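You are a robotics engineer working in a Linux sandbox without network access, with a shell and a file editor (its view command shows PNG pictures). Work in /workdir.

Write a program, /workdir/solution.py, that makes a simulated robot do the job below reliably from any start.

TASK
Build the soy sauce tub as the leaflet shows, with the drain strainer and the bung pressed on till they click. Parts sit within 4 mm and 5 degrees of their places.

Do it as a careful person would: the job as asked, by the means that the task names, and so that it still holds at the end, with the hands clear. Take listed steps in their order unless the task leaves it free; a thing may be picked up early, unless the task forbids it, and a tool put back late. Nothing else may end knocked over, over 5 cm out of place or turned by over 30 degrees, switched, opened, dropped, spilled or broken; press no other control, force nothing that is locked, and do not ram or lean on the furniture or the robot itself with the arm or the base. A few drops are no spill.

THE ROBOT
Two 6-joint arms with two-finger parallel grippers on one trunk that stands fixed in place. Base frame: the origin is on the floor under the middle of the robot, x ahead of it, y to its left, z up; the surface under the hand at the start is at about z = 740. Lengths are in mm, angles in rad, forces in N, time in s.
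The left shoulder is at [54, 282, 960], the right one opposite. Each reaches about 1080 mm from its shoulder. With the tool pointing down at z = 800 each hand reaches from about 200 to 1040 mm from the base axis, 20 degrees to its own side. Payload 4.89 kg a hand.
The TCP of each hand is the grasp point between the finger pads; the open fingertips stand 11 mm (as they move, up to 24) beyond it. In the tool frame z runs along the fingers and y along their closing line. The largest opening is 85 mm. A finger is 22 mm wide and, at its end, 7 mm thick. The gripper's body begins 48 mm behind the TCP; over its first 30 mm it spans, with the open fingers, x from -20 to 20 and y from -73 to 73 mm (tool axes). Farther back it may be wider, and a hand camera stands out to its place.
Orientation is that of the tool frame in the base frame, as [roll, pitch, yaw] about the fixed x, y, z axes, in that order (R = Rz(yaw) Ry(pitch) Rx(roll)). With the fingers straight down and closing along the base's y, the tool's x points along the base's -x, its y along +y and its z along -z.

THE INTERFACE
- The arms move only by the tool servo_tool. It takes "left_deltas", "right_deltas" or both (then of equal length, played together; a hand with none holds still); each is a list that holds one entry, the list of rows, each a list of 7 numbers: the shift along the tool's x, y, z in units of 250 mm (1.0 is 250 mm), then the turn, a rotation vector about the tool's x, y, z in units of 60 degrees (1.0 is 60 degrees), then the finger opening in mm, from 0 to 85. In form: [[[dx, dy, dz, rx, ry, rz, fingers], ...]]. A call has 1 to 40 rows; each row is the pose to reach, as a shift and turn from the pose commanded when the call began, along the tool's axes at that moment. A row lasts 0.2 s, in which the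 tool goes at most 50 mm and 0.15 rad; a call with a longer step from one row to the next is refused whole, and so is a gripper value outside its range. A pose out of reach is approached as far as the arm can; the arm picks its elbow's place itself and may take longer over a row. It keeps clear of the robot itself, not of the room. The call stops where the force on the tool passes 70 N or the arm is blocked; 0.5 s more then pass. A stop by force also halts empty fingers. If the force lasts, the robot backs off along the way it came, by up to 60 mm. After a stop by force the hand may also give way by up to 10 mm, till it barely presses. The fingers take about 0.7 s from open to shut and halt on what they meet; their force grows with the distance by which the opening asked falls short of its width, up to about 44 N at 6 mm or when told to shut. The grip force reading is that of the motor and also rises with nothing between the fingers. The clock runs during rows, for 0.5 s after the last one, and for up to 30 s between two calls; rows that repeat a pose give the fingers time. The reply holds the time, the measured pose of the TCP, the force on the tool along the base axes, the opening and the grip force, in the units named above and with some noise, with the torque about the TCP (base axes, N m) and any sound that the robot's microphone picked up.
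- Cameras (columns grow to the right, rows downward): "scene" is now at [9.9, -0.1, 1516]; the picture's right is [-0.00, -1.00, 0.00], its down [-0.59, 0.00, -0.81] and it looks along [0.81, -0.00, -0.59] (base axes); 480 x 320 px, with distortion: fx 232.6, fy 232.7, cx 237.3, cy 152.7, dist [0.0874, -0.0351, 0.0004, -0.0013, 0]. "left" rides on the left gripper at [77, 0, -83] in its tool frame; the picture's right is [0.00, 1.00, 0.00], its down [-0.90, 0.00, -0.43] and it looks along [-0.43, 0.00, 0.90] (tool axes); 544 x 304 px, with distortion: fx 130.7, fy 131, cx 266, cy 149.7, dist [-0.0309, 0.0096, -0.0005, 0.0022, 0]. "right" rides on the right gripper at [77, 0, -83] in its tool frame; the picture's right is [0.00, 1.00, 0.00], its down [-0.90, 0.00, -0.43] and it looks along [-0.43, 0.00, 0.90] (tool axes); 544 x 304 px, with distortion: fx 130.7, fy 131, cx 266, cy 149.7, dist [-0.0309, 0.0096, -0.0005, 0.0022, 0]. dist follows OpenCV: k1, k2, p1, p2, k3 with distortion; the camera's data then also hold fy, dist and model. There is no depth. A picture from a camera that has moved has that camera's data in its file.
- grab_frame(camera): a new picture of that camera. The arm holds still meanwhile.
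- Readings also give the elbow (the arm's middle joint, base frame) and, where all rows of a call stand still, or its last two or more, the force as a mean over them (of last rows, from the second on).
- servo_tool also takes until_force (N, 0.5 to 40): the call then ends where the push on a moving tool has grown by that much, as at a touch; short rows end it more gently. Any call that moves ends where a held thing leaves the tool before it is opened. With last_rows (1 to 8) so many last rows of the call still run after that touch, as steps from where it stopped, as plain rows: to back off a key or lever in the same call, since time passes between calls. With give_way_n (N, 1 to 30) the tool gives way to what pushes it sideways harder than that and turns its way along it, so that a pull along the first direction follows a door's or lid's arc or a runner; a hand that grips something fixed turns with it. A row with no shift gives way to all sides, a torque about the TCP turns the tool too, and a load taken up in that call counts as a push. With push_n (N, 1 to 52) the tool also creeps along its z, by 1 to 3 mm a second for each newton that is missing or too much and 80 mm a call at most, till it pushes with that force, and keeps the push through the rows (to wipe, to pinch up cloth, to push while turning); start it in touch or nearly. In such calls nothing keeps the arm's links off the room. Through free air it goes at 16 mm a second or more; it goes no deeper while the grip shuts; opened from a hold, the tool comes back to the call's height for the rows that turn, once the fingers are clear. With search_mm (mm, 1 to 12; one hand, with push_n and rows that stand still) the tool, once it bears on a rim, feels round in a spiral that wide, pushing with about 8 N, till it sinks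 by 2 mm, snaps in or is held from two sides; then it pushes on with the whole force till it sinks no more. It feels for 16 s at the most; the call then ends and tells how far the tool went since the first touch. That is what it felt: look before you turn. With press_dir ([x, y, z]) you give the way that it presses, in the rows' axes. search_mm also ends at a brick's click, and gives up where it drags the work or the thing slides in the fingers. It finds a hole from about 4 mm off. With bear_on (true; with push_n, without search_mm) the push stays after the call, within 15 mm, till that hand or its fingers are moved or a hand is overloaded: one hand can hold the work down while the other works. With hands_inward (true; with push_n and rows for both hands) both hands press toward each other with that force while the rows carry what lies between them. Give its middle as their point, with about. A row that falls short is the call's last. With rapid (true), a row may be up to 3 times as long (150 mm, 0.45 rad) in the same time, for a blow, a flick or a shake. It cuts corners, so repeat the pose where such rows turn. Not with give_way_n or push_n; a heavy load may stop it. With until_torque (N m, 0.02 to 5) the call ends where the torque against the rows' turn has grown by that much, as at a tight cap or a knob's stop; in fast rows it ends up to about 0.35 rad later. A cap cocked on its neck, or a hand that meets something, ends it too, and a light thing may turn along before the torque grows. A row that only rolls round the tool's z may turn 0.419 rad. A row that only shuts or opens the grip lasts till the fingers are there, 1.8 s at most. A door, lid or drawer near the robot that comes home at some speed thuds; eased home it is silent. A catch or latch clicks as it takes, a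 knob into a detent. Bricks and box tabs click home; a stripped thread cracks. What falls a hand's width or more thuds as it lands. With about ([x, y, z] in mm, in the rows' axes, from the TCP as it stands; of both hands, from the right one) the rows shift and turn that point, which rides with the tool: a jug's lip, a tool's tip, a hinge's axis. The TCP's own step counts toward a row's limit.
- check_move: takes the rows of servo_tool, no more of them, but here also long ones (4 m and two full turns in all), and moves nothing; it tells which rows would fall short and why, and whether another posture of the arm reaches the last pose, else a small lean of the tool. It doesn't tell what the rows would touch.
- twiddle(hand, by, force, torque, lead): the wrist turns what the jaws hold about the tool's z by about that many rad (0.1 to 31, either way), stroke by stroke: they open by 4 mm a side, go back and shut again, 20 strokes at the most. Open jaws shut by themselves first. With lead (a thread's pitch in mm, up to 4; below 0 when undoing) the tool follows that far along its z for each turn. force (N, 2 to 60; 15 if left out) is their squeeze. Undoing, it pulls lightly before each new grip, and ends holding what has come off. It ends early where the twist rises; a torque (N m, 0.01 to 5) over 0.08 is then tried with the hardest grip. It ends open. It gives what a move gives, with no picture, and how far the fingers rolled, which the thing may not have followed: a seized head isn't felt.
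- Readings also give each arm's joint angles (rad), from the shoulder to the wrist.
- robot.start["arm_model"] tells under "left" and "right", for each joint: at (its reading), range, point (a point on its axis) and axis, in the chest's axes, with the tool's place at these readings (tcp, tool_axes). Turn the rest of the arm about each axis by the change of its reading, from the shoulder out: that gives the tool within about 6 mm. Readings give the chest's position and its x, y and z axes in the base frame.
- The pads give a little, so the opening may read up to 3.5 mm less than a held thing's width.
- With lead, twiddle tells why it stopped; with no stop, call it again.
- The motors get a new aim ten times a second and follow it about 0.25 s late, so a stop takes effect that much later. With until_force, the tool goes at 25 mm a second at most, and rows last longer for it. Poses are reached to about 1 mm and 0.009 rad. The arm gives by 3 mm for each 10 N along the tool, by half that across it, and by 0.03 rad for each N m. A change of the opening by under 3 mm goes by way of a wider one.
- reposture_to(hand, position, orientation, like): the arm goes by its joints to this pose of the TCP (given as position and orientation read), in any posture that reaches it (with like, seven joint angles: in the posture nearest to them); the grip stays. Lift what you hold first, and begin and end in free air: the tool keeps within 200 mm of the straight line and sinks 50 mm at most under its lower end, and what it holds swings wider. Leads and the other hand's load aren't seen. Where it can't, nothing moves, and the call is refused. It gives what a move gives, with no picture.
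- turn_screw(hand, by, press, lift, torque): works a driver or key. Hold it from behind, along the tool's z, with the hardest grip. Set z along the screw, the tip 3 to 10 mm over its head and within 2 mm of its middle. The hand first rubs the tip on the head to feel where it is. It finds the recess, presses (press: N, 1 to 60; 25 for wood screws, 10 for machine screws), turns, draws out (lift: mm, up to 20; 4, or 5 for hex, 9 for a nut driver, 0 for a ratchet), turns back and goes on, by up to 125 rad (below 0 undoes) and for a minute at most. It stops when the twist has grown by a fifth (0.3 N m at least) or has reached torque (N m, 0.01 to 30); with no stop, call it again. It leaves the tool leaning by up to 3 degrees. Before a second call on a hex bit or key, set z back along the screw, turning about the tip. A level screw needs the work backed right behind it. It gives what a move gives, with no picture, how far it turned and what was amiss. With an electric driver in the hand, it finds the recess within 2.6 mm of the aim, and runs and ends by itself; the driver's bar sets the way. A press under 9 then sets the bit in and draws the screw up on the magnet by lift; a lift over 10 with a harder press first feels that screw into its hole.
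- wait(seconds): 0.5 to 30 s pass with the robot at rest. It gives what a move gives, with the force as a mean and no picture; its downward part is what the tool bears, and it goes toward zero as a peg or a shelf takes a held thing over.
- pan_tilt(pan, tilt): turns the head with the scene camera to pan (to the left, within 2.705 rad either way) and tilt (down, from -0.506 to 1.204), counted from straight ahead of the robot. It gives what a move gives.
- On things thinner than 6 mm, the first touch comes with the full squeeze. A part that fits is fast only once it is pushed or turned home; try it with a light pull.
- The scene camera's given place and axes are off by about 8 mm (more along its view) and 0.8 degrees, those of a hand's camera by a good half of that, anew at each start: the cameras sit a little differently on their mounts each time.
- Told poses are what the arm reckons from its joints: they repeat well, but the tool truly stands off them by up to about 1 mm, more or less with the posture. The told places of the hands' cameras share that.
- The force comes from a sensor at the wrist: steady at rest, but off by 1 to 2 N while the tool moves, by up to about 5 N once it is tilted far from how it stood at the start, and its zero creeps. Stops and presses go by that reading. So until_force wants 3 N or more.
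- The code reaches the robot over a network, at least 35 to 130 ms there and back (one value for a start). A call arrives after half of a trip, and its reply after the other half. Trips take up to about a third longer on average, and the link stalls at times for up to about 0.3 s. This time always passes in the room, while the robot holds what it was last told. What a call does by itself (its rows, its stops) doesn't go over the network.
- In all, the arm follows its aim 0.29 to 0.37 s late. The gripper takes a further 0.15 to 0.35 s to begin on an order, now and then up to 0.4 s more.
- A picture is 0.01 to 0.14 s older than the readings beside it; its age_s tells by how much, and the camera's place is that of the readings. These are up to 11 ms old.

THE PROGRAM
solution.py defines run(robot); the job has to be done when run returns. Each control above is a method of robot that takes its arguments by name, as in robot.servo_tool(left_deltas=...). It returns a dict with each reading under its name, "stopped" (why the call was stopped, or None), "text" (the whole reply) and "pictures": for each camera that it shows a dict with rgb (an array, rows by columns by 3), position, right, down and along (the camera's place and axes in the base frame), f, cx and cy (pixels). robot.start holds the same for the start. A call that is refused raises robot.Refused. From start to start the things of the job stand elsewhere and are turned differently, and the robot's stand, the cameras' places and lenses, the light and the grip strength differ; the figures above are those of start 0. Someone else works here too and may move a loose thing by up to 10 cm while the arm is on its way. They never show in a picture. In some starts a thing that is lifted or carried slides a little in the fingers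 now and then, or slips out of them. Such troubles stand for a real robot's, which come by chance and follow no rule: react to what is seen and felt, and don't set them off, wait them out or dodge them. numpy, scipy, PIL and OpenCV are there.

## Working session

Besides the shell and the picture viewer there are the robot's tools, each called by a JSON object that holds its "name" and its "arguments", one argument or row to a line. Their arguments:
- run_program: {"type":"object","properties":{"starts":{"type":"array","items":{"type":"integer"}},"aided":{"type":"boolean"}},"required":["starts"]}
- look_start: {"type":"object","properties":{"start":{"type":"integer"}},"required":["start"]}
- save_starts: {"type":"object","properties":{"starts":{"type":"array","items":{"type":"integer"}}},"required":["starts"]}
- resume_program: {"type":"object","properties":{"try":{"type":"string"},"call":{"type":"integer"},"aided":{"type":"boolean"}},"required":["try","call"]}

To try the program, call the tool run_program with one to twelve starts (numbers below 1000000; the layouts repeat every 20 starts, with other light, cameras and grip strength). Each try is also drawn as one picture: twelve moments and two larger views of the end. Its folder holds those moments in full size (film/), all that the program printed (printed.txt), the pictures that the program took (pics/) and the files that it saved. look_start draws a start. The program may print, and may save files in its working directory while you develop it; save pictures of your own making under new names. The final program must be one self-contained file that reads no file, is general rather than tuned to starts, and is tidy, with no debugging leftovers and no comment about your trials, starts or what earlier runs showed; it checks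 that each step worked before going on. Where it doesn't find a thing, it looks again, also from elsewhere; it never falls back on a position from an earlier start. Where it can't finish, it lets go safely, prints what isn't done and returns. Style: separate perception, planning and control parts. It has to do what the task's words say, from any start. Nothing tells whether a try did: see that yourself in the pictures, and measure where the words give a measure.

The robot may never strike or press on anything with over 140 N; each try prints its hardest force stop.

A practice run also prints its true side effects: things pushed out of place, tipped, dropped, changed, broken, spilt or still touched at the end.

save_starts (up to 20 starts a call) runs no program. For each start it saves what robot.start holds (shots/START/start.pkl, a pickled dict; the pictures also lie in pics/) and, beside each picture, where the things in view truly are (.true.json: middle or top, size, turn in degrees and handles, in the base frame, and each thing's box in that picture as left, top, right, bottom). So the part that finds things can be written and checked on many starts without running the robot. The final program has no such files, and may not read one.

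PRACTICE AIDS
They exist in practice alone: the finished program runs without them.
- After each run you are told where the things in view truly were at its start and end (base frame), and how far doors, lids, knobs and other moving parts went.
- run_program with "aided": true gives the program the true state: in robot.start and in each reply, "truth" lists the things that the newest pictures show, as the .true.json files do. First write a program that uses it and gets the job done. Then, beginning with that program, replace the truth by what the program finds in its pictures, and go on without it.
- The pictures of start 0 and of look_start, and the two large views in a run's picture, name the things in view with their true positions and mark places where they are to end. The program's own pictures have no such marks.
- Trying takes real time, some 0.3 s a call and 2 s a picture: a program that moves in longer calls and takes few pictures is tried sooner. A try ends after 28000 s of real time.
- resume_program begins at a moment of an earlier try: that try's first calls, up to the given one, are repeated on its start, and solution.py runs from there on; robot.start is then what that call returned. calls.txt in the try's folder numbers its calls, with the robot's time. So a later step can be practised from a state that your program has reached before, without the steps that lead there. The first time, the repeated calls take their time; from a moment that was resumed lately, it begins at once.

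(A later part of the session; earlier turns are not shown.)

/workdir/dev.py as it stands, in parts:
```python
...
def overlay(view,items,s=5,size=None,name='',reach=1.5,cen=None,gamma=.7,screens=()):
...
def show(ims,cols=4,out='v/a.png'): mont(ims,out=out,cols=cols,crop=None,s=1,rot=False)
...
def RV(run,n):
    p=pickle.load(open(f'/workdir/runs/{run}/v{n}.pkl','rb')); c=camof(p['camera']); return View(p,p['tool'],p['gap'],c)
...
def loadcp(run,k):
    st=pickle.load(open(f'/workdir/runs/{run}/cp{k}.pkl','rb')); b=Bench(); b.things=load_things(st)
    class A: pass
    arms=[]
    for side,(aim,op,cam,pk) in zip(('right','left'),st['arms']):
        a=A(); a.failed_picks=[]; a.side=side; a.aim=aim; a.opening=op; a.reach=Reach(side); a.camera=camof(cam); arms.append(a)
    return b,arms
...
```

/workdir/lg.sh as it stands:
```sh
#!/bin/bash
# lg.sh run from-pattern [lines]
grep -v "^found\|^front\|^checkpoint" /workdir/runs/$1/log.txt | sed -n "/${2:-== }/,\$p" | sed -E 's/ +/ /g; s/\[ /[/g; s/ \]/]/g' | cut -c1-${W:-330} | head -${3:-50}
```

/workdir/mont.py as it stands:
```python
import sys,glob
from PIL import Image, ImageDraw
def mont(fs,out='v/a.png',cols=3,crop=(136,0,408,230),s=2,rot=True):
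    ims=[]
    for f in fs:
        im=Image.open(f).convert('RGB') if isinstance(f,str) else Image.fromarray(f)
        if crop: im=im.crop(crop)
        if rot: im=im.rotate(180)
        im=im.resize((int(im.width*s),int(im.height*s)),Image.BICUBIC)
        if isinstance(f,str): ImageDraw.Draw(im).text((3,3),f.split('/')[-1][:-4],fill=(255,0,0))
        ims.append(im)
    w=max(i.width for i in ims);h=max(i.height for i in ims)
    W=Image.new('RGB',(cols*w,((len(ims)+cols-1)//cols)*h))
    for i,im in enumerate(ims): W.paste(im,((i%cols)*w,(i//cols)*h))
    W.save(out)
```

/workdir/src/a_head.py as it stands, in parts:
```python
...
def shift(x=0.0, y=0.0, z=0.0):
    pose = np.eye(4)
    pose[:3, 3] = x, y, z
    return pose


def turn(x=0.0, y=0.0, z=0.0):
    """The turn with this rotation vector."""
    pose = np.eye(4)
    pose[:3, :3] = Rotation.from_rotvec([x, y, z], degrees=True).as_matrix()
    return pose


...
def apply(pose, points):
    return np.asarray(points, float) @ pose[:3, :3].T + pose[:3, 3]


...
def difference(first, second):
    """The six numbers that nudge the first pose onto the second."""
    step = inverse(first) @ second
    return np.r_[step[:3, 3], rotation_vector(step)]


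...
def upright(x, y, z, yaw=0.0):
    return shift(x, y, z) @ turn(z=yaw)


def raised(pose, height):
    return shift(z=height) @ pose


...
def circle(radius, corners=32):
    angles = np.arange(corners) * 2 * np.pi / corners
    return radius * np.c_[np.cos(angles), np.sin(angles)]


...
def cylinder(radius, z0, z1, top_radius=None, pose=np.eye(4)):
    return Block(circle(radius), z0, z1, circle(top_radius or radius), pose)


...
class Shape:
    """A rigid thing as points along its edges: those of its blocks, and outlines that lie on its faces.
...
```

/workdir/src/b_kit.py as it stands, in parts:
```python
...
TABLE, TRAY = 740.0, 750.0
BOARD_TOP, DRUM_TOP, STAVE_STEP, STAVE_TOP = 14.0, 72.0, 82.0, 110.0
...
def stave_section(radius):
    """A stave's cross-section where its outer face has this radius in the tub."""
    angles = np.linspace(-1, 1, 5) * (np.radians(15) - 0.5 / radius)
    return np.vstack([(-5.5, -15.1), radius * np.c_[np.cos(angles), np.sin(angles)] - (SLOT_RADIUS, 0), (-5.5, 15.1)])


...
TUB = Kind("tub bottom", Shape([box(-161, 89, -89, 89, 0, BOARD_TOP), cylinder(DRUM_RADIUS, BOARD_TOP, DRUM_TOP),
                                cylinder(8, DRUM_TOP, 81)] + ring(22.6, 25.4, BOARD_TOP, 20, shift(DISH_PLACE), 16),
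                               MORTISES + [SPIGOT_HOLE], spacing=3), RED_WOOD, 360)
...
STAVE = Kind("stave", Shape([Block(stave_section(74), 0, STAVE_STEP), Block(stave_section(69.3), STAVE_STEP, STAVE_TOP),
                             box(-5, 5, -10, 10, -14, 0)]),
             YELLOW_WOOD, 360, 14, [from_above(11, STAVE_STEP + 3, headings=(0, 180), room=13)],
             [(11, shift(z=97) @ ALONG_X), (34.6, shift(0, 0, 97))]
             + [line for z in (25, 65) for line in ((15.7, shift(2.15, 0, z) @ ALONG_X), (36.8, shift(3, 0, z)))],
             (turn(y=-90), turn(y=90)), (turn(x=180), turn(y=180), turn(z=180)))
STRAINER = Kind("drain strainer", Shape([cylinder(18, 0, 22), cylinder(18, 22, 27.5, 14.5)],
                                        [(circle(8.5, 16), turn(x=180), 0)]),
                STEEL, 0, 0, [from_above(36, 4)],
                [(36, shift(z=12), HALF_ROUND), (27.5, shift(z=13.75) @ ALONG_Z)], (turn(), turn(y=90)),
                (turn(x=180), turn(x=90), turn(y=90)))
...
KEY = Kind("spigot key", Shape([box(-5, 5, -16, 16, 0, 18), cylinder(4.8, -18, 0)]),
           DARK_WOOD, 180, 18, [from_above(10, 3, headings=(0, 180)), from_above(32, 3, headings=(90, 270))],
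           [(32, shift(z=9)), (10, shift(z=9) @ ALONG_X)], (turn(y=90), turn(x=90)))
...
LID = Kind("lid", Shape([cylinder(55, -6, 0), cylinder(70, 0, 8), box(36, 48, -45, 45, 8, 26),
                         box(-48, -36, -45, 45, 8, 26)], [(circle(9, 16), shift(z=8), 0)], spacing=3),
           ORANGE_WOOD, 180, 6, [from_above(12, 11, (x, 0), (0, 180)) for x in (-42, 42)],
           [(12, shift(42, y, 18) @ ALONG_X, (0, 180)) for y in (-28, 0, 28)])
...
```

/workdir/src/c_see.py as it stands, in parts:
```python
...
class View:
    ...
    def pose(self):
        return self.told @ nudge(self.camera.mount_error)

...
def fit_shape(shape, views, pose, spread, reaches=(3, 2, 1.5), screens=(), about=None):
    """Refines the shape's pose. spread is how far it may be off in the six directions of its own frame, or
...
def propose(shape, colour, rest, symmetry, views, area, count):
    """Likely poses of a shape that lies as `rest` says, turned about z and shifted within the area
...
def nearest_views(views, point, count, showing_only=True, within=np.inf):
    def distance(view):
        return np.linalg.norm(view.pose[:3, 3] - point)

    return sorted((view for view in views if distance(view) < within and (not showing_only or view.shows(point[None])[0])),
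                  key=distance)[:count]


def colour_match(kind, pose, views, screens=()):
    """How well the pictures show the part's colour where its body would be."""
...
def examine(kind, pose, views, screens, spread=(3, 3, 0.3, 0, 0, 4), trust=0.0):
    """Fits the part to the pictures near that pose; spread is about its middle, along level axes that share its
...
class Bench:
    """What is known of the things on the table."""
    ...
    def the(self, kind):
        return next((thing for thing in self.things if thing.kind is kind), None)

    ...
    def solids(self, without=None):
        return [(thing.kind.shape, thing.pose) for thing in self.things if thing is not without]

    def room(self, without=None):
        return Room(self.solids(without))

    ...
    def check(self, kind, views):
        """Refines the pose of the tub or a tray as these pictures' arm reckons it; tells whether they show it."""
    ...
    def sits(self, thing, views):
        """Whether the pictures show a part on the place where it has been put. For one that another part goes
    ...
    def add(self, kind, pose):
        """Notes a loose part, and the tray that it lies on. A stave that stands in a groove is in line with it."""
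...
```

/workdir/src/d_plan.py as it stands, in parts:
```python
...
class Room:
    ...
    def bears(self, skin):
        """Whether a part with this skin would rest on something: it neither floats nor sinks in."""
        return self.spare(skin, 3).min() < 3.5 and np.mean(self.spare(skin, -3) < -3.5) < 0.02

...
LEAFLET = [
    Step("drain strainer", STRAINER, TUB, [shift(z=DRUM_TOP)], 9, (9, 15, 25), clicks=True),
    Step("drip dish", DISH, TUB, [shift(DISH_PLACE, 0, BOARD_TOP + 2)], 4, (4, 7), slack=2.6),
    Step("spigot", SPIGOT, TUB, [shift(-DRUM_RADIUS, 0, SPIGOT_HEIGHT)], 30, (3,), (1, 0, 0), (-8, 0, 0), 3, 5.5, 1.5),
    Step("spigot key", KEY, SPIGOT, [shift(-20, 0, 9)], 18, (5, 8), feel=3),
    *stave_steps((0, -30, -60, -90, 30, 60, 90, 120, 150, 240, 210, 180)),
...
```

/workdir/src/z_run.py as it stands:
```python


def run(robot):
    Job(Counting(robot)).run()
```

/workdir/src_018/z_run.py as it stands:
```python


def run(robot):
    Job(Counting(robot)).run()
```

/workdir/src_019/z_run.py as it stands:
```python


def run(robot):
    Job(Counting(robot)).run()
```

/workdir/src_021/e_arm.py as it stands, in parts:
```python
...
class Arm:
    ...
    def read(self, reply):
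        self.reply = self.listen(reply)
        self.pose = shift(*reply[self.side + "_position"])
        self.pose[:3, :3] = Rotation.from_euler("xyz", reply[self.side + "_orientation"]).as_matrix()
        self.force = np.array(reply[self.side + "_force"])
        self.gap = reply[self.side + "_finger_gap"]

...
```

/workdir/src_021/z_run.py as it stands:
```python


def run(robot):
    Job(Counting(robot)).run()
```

```bash
cd /workdir
cat > /tmp/c.py <<'E'
exec(open('/workdir/dev.py').read())
CROWN = Shape(outlines=[(stave_section(69.3), shift(z=STAVE_TOP), 0), (stave_section(74), shift(z=STAVE_STEP), 0)], hidden=STAVE.shape.blocks, spacing=1.5)
def viewcp(run):
    cp=-1
    for l in open(f'/workdir/runs/{run}/log.txt'):
        if l.startswith('checkpoint'): cp=int(l.split()[1])
        if l.startswith('  view'): yield int(l.split()[1]),cp
rows=[]
for run in ['025_start29','025_start34','025_start36','025_start28','025_start30','021_start26','021_start19','021_start22','020_start18']:
    for n,cp in viewcp(run):
        if cp<4 or n>170 or not os.path.exists(f'runs/{run}/cp{cp+1}.pkl'): continue
        b,_=loadcp(run,cp); b2,_=loadcp(run,cp+1); v=RV(run,n); tub=b.the(TUB).pose; c=v.pose[:3,3]-apply(tub,(0,0,182))
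        if np.hypot(*c[:2])>130 or not 50<c[2]<220 or b.the(LID).step: continue
        b.things=[t for t in b.things if t.step or t.kind is TUB]
        if not b.check(TUB,[v]): print('notub',run,n); continue
        tub=b.the(TUB).pose
        for i,st in enumerate(LEAFLET[4:16]):
            th=[t for t in b.things if t.step is st]; nxt=[t for t in b2.things if t.step is st]
            if bool(th)!=bool(nxt) and not(run=='025_start34' and i==8): continue
            built=bool(th) and not(run=='025_start34' and i==8)
            f=fit_shape(CROWN,[v],tub@st.places[0],(1,1,.7,.3,.3,.5),(2,1.5),b.solids(th[0] if th else None))
            if f.count>30: rows.append((built,f.support,f.count,np.hypot(*c[:2]),c[2],i,n,int(run[-2:]),*difference(tub@st.places[0],f.pose)[:3]))
R=np.array(rows); pickle.dump(R,open('/tmp/R.pkl','wb'))
for bl in (1,0):
    for lo,hi in ((0,60),(60,130)):
        m=(R[:,0]==bl)&(R[:,3]>=lo)&(R[:,3]<hi); print(bl,lo,hi,m.sum(),np.percentile(R[m,1],(0,1,5,25,50,75,95,99,100)))
m=R[:,0]==1; print(R[m,8:].mean(0),R[m,8:].std(0))
print(R[m][np.argsort(R[m,1])[:8]]); print(R[~m][np.argsort(-R[~m,1])[:8]])
E
time python /tmp/c.py
```

```text
Traceback (most recent call last):
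  File "/tmp/c.py", line 26, in <module>
    m=(R[:,0]==bl)&(R[:,3]>=lo)&(R[:,3]<hi); print(bl,lo,hi,m.sum(),np.percentile(R[m,1],(0,1,5,25,50,75,95,99,100)))
                                                                    ~~~~~~~~~~~~~^^^^^^^^^^^^^^^^^^^^^^^^^^^^^^^^^^^
IndexError: index -1 is out of bounds for axis 0 with size 0

real	0m13.797s
user	0m12.516s
sys	0m0.189s
```

```bash
cd /workdir; sed -i 's/((0,60),(60,130))/((0,90),(90,130))/; s/print(bl,lo,hi,m.sum(),np.percentile(R\[m,1\],(0,1,5,25,50,75,95,99,100)))/print(bl,lo,hi,m.sum(),m.any() and np.percentile(R[m,1],(0,1,5,25,50,75,95,99,100)))/' /tmp/c.py; python /tmp/c.py
```

```text
1 0 90 48 [0.45 0.46 0.5  0.58 0.65 0.73 0.86 0.92 0.95]
1 90 130 988 [0.2  0.3  0.41 0.55 0.64 0.72 0.84 0.91 0.95]
0 0 90 16 [0.28 0.28 0.29 0.38 0.46 0.52 0.59 0.61 0.62]
0 90 130 152 [0.17 0.27 0.3  0.37 0.42 0.48 0.56 0.63 0.68]
[-0.02 -0.03 -0.15] [0.5  0.53 0.4 ]
[[  1.     0.2   70.   118.98 102.76  11.    82.    18.    -0.06  -0.01   0.  ]
 [  1.     0.21  77.   101.2  183.47  10.   121.    22.    -1.12   0.05  -0.58]
 [  1.     0.26  53.   121.08  92.32  10.    70.    28.    -0.12  -0.14  -0.07]
 [  1.     0.27  77.   113.2  132.42   1.    89.    36.    -0.28   0.39  -0.21]
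 [  1.     0.28  40.   112.57 120.02  10.    88.    36.     0.22  -0.03   0.07]
 [  1.     0.28  86.   112.57 120.02   2.    88.    36.    -0.54  -0.42  -0.37]
 [  1.     0.29  77.   112.57 120.02   1.    88.    36.    -0.48   0.28  -0.22]
 [  1.     0.29  77.   105.46 154.75   6.   108.    34.     0.01  -0.72   0.3 ]]
[[  0.     0.68  65.    98.78 121.44  11.   128.    26.     0.01  -0.6   -0.15]
 [  0.     0.64  87.   123.88 189.75  11.    90.    19.     0.35   0.09   0.32]
 [  0.     0.62  42.    87.51  65.66   7.    68.    29.     0.05  -0.15  -0.15]
 [  0.     0.62  34.    91.85 108.14   9.    52.    18.    -0.27  -0.5   -0.31]
 [  0.     0.59  93.    92.98 176.85   7.    79.    26.    -0.24  -0.37   0.11]
 [  0.     0.59  92.   117.62 193.75   3.    76.    26.    -0.41   1.25   0.24]
 [  0.     0.58 109.    64.25 128.08  11.    83.    26.     0.35  -1.22  -0.06]
 [  0.     0.58  85.   117.62 193.75   4.    76.    26.     0.13  -1.02   0.08]]
```

```bash
cd /workdir; W=120 ./lg.sh 025_start29 "== a groove" 16 | grep -v "view\|^lifted"; echo; W=120 ./lg.sh 025_start29 "== bung" 30 | grep -v "view\|^lifted\|^follow\|^tub"| head -12; echo; grep "^found" runs/025_start36/log.txt | tr '\n' ' '; W=120 ./lg.sh 025_start36 "== drain" 8; grep -h "^after" runs/02[05]*/log.txt | awk '{k=$2; s=$3; if($3 !~ /^[0-9]/){k=k$3; s=$4} a[k]=a[k]" "s} END{for(k in a) print k a[k]}' | python -c "
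import sys,numpy as np
for l in sys.stdin:
    p=l.split(); v=np.sort(np.array(p[1:],float)); print(p[0],len(v),v[:6],np.median(v))"
```

```text
== a groove left [740.2 454.6] 70.00 36.80 652.00
before pick 0.96 188 [0.5 0.5 0.8 0.1 -0.8 0.1]
gripped 37.10 [0.3 -0.2 0.4] [-0.4 -0.8 0.]
in hand 0.89 [-0.1 0. -0.5 0.3 0.4 0.2]
sta 0.86 [-1.4 -0.5 -1.1 0.1 0. -0.]
mouth 4 [0.1 0.1 -0.2] [0.3 0.1 1.5]
push 6 13.37 [0. 0.2 13.4] [0.2 0.2 1.8]
push 9 12.87 [0.1 0.2 12.9] [0.3 -0.1 2.1]
SEARCH [-0.9 -3.6 10.1] [-1.2 -0.5 5.4] the left tool went since the first touch: [-0.6, -4.1, -2.9]
push 6 8.98 [-0.6 -3.5 9.] [0.3 0.3 0.4]
push 9 7.88 [-0.2 -3.4 7.9] [0.6 0.3 2.4]
push 9 6.68 [0.1 -3.4 6.7] [0.4 0.1 0.9]

== bung left [662.4 166.] 25.00 28 952.30
before pick 0.85 79 [1.4 -0.4 0. 0. -0. 0.1]
gripped 27.50 [0.1 0.3 0.1] [-0.2 -0.1 -0.1]
in hand 0.68 [0.4 0.1 1.1 -0.3 -0.3 0.]
mouth 4 [-0.6 0.3 0.4] [-0.1 0.2 0.2]
heard snap
push 9 3.91 [-0.1 -0.2 3.9] [-0.5 0.6 -1.]
push 15 0.41 [0.1 -0.4 0.4] [-0.4 0.3 11.7]
after bung 0.94 49 [0. 0.1 0.1 -0.8 -0.1 0.]
after bung 0.73 56 [-4.1 -1.3 -0.3 -0. -0.5 -0.]
identify bung free 0.91 [871.5 -67.5 934.1] 3.44 hints [90.8 90.4 46.6]
identify bung free 0.93 [872.8 -67.2 932.3] 2.42 hints [89.2 89.6 88.8 38.9]

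found lid 0.78 found broad hoop 0.66 found narrow hoop 0.63 found drip dish 0.84 found bung 0.82 found spigot 0.81 found drain strainer 0.57 found spigot key 0.82 == drain strainer right [762.1 -370.5] 35.00 36 26.60
 view 15 75.50
before pick 0.47 98 [2.5 -0.3 0. 0. 0. 0.1]
gripped 0.00 [0.4 0. 0.6] [-1.3 0. 0.1]
PICK FAILED [0.4 0. 0.6] [-1. -0.2 0.1]
 view 16 88.40
 view 17 90.30
 view 18 92.30
bung 34 [0.4  0.66 0.73 0.73 0.76 0.83] 0.91
spigot 33 [0.81 0.81 0.82 0.87 0.88 0.88] 0.92
lid 33 [0.5  0.51 0.59 0.6  0.62 0.63] 0.76
dripdish 33 [0.7  0.78 0.79 0.81 0.83 0.85] 0.92
broadhoop 33 [0.57 0.65 0.72 0.74 0.75 0.75] 0.82
narrowhoop 33 [0.51 0.54 0.55 0.57 0.57 0.57] 0.75
stave 205 [0.49 0.6  0.62 0.62 0.63 0.66] 0.8
drainstrainer 17 [0.66 0.66 0.73 0.75 0.76 0.79] 0.82
spigotkey 33 [0.51 0.52 0.57 0.58 0.59 0.59] 0.7
```

```bash
cd /workdir; cat > /tmp/u.py <<'E'
exec(open('/workdir/dev.py').read())
run='025_start36'; b,arms=loadcp(run,0); V=[RV(run,n) for n in range(15)]
for v in V[:7]: v.camera=arms[0].camera
for v in V[7:]: v.camera=arms[1].camera
th=b.the(STRAINER); b.things=[t for t in b.things if t.kind not in (STRAINER,KEY)]
solids=b.solids(); room=b.room(); ims=[]
for level in (TRAY,TABLE):
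  for sc,pose in propose(STRAINER.shape,STRAINER.colour,raised(STRAINER.laid_out,level),0,V,Bench.AREA,6):
    near=nearest_views(V,apply(pose,STRAINER.middle),6); f=examine(STRAINER,pose,near[:3],solids)
    print('%.2f'%sc,pose[:3,3],'cm %.2f'%colour_match(STRAINER,pose,near,solids),'%.2f'%f.support,f.count,room.bears(apply(f.pose,STRAINER.skin)))
for p in (th.pose,upright(902.5,-412.9,750)):
    for v in nearest_views(V,p[:3,3],2): ims.append(overlay(v,[(STRAINER.shape,p)],5,(300,300)))
show(ims,4)
E
python /tmp/u.py
```

```text
0.91 [ 902.06 -413.94  750.  ] cm 0.95 0.57 296 True
0.75 [734.06 132.06 750.  ] cm 0.93 0.49 284 False
0.52 [780.56 250.56 750.  ] cm 0.64 0.43 357 True
0.50 [780.56 264.06 750.  ] cm 0.67 0.50 290 True
0.48 [ 762.56 -370.44  750.  ] cm 0.52 0.57 224 True
0.47 [645.56 357.06 750.  ] cm 0.40 0.23 240 False
0.81 [744.56 135.06 740.  ] cm 0.92 0.53 122 False
0.74 [ 905.06 -416.94  740.  ] cm 0.97 0.65 297 False
0.57 [783.56 328.56 740.  ] cm 0.69 0.39 297 False
0.53 [783.56 268.56 740.  ] cm 0.71 0.41 206 False
0.52 [644.06 228.06 740.  ] cm 0.67 0.34 311 False
0.52 [642.56 360.06 740.  ] cm 0.42 0.32 183 False
```

View /workdir/v/a.png

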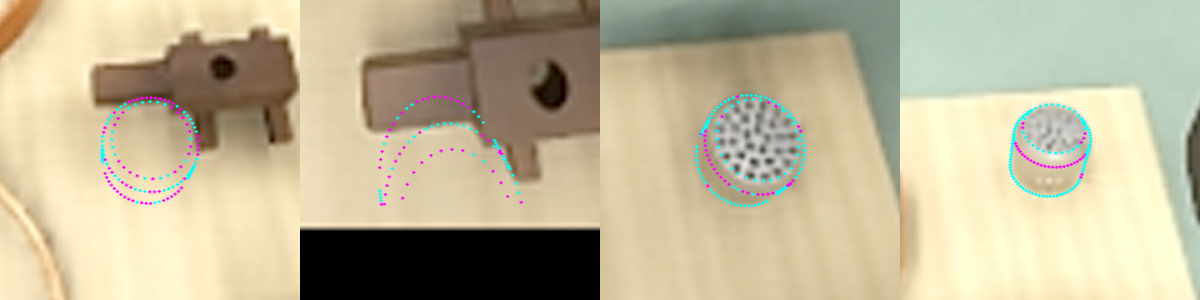

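```bash
cd /workdir; W=130 ./lg.sh 025_start29 "== a groove" 50 | sed -n '15,44p' | grep -v "^lifted\|^STOP"; cat > /tmp/u.py <<'E'
exec(open('/workdir/dev.py').read())
out=[(circle(8.5, 16), turn(x=180), 0)]
M={'now':STRAINER.shape,'a':Shape([cylinder(18,0,22),cylinder(18,22,27,16.5)],out),'b':Shape([cylinder(18,0,20),cylinder(18,20,27,15.8)],out),'c':Shape([cylinder(18,0,26)],out),'d':Shape([cylinder(18,0,23),cylinder(18,23,27,17)],out)}
res={k:[] for k in M}
for s in (28,29,31,32,33,34,35,37):
    run=f'025_start{s}'; b,arms=loadcp(run,0); V=[RV(run,n) for n in range(18)]
    for v in V[:7]: v.camera=arms[0].camera
    for v in V[7:15]: v.camera=arms[1].camera
    th=b.the(STRAINER); b1,_=loadcp(run,1)
    for k,sh in M.items():
        res[k].append([fit_shape(sh,vs,p,(3,3,.3,0,0,0),screens=sol).support for vs,p,sol in ((nearest_views(V[:15],th.middle,3),th.pose,()),([V[15]],th.pose,()),([V[17]],b1.the(STRAINER).pose,b1.solids(b1.the(STRAINER))))])
for k in M: print(k,np.mean(res[k],0),np.min(res[k],0))
E
python /tmp/u.py
```

```text
push 9 6.68 [0.1 -3.4 6.7] [0.4 0.1 0.9]
 view 97 699.40
in hand 0.59 [-2.1 -0.4 0.2 0.4 1.2 0.3]
SLID? 0.76 [-7.2 -1.1 2.1 0.2 3.8 1.]
sta 0.83 [-0.4 -0.5 -0.9 0.1 0.1 -0.2]
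mouth 6 [0.1 0. 0.2] [0.4 0. 0.9]
push 6 8.63 [0.2 -0.2 8.6] [1. 0.2 2.3]
push 9 7.63 [-0.4 -0.3 7.6] [0.3 -0.1 0.9]
push 9 7.23 [0.1 -0.2 7.2] [1.1 -0.1 2.6]
SEARCH [1.1 5.9 5.9] [-1.1 0.1 7.3] the left tool went since the first touch: [1.1, 6.0, -1.6]
push 6 4.72 [1.5 6.3 4.7] [0.1 0.6 0.8]
push 9 4.32 [1.1 6. 4.3] [0.3 0.2 1.2]
push 9 4.22 [1.3 6.3 4.2] [0.5 0. 1.7]
 view 98 729.20
in hand 0.62 [2.9 0.2 0.1 0.1 -1.7 0.1]
SLID? 0.62 [2.9 0.2 0.1 0.1 -1.7 0.1]
sta 0.88 [-0.1 -0.8 -0.7 0. 0.1 -0.1]
mouth 8 [0.3 0. -0.4] [0.3 0.8 0.8]
push 6 4.25 [-0. -0.1 4.2] [1.1 0. 2.3]
push 9 3.35 [-0.3 -0.1 3.3] [0.6 0.4 1.6]
push 9 2.35 [-0.8 0. 2.3] [0.4 0.6 0.4]
 view 99 740.70
sta 0.97 [0.3 1.7 -0.5 0. 0. 0.1]
after stave 0.62 143 [0.7 1.5 0.8 0.7 0.6 0.7]
== stave 10 left [816.6 306.7] 30.00 11 740.70
 view 100 744.90
before pick 0.73 242 [1.4 1.5 0.1 -0. -0. -0.]
gripped 10.90 [0.2 0. 0.3] [0. -0.5 0.6]
 view 101 757.30
now [0.72 0.79 0.76] [0.67 0.71 0.33]
a [0.69 0.63 0.68] [0.63 0.56 0.35]
b [0.7  0.64 0.65] [0.64 0.58 0.3 ]
c [0.68 0.59 0.71] [0.61 0.4  0.31]
d [0.73 0.56 0.62] [0.64 0.41 0.3 ]
```

```bash
cd /workdir; grep -h "^identify spigot key" runs/02*/log.txt | cut -c1-120; python - <<'E'
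import glob,re,collections,numpy as np
np.set_printoptions(precision=2,suppress=True,linewidth=200)
D=collections.defaultdict(list)
for f in glob.glob('/workdir/runs/02[05]*/log.txt'):
    if 'start32' in f: continue
    seen=set()
    for l in open(f):
        m=re.match(r'after ([a-z ]+) ([\d.]+) (\d+) \[(.*)\]',l)
        if m and m[1]!='stave':
            d=np.array(m[4].split(),float); D[m[1],m[1] in seen].append((float(m[2]),int(m[3]),np.linalg.norm(d[:3]),np.linalg.norm(d[3:]))); seen.add(m[1])
for k in sorted(D): v=np.array(D[k]); print(k,len(v),np.sort(v[:,0])[:4],'count',v[:,1].min(),'dist',np.sort(v[:,2])[-3:],'ang',np.sort(v[:,3])[-2:])
E
```

```text
identify spigot key free 0.41 [749.6 -41.6 772.8] 118.90 hints [58.5]
identify spigot key free 0.51 [750.4   4.7 773.7] 50.55 hints [64.6 64.6]
identify spigot key free 0.77 [ 724.9 -157.3  746.5] 94.93 hints [35.1]
identify spigot key free 0.81 [ 725.1 -157.6  745.7] 91.90 hints [29.5 77.7]
identify spigot key free 0.77 [ 725.3 -157.1  747.4] 89.33 hints [38.9 73.9]
identify spigot key free 0.81 [ 724.9 -157.4  745.9] 90.06 hints [30.8 80.4 79. ]
('broad hoop', False) 16 [0.57 0.65 0.72 0.74] count 88.0 dist [1.36 1.58 1.81] ang [1.12 1.44]
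('broad hoop', True) 16 [0.75 0.75 0.77 0.77] count 110.0 dist [1.85 2.2  2.3 ] ang [0.81 0.81]
('bung', False) 16 [0.73 0.76 0.85 0.86] count 48.0 dist [2.39 2.41 2.62] ang [1.17 1.35]
('bung', True) 17 [0.4  0.73 0.83 0.86] count 56.0 dist [3.16 3.76 4.31] ang [1.9  2.02]
('drain strainer', False) 16 [0.66 0.66 0.73 0.75] count 106.0 dist [0.75 0.83 1.22] ang [1.62 2.06]
('drip dish', False) 16 [0.7  0.78 0.79 0.85] count 142.0 dist [2.18 2.2  2.44] ang [1.08 1.4 ]
('drip dish', True) 16 [0.81 0.85 0.87 0.87] count 111.0 dist [1.73 1.76 1.81] ang [1.08 1.14]
('lid', False) 16 [0.62 0.63 0.65 0.66] count 330.0 dist [1.22 1.59 1.84] ang [1.39 1.51]
('lid', True) 16 [0.5  0.51 0.59 0.6 ] count 277.0 dist [1.95 2.01 2.03] ang [1.53 1.74]
('narrow hoop', False) 16 [0.58 0.6  0.6  0.72] count 92.0 dist [1.89 1.97 2.02] ang [1.27 1.39]
('narrow hoop', True) 16 [0.51 0.54 0.55 0.57] count 118.0 dist [2.11 2.34 2.49] ang [1.64 2.16]
('spigot', False) 16 [0.81 0.87 0.9  0.91] count 117.0 dist [2.63 2.71 2.92] ang [1.36 1.68]
('spigot', True) 16 [0.81 0.82 0.88 0.88] count 86.0 dist [2.21 2.71 2.82] ang [2.06 2.1 ]
('spigot key', False) 16 [0.51 0.52 0.57 0.62] count 65.0 dist [1.05 1.16 1.68] ang [1.11 1.45]
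('spigot key', True) 16 [0.58 0.59 0.59 0.6 ] count 78.0 dist [1.75 1.82 2.58] ang [1.14 1.84]
```

```bash
cd /workdir; ls; wc -l src/*.py; cat build.sh
```

```text
__pycache__
base.py
build.sh
cal2.py
dev.py
e1.py
e2.py
e3.py
e4.py
ed.py
ev.sh
fake.py
fit0.py
geo.py
kin.py
lg.sh
m1.py
m2.py
m3.py
meas.py
model0.py
mont.py
pics
resc.py
resume.txt
runs
shots
sim.py
solution.py
src
src_018
src_019
src_021
start0
stats.py
t1.py
t10.py
t11.py
t12.py
t13.py
t14.py
t15.py
t16.py
t17.py
t18.py
t2.py
t3.py
t4.py
t5.py
t6.py
t7.py
t8.py
t9.py
v
x
   225 src/a_head.py
   253 src/b_kit.py
   683 src/c_see.py
   396 src/d_plan.py
    81 src/e_arm.py
   378 src/f_job.py
    97 src/y_dbg.py
     4 src/z_run.py
  2117 total
#!/bin/bash
cd /workdir; cat src/[a-y]_*.py ${1:-src/z_run.py} > solution.py; python -m py_compile solution.py && wc -l solution.py
```

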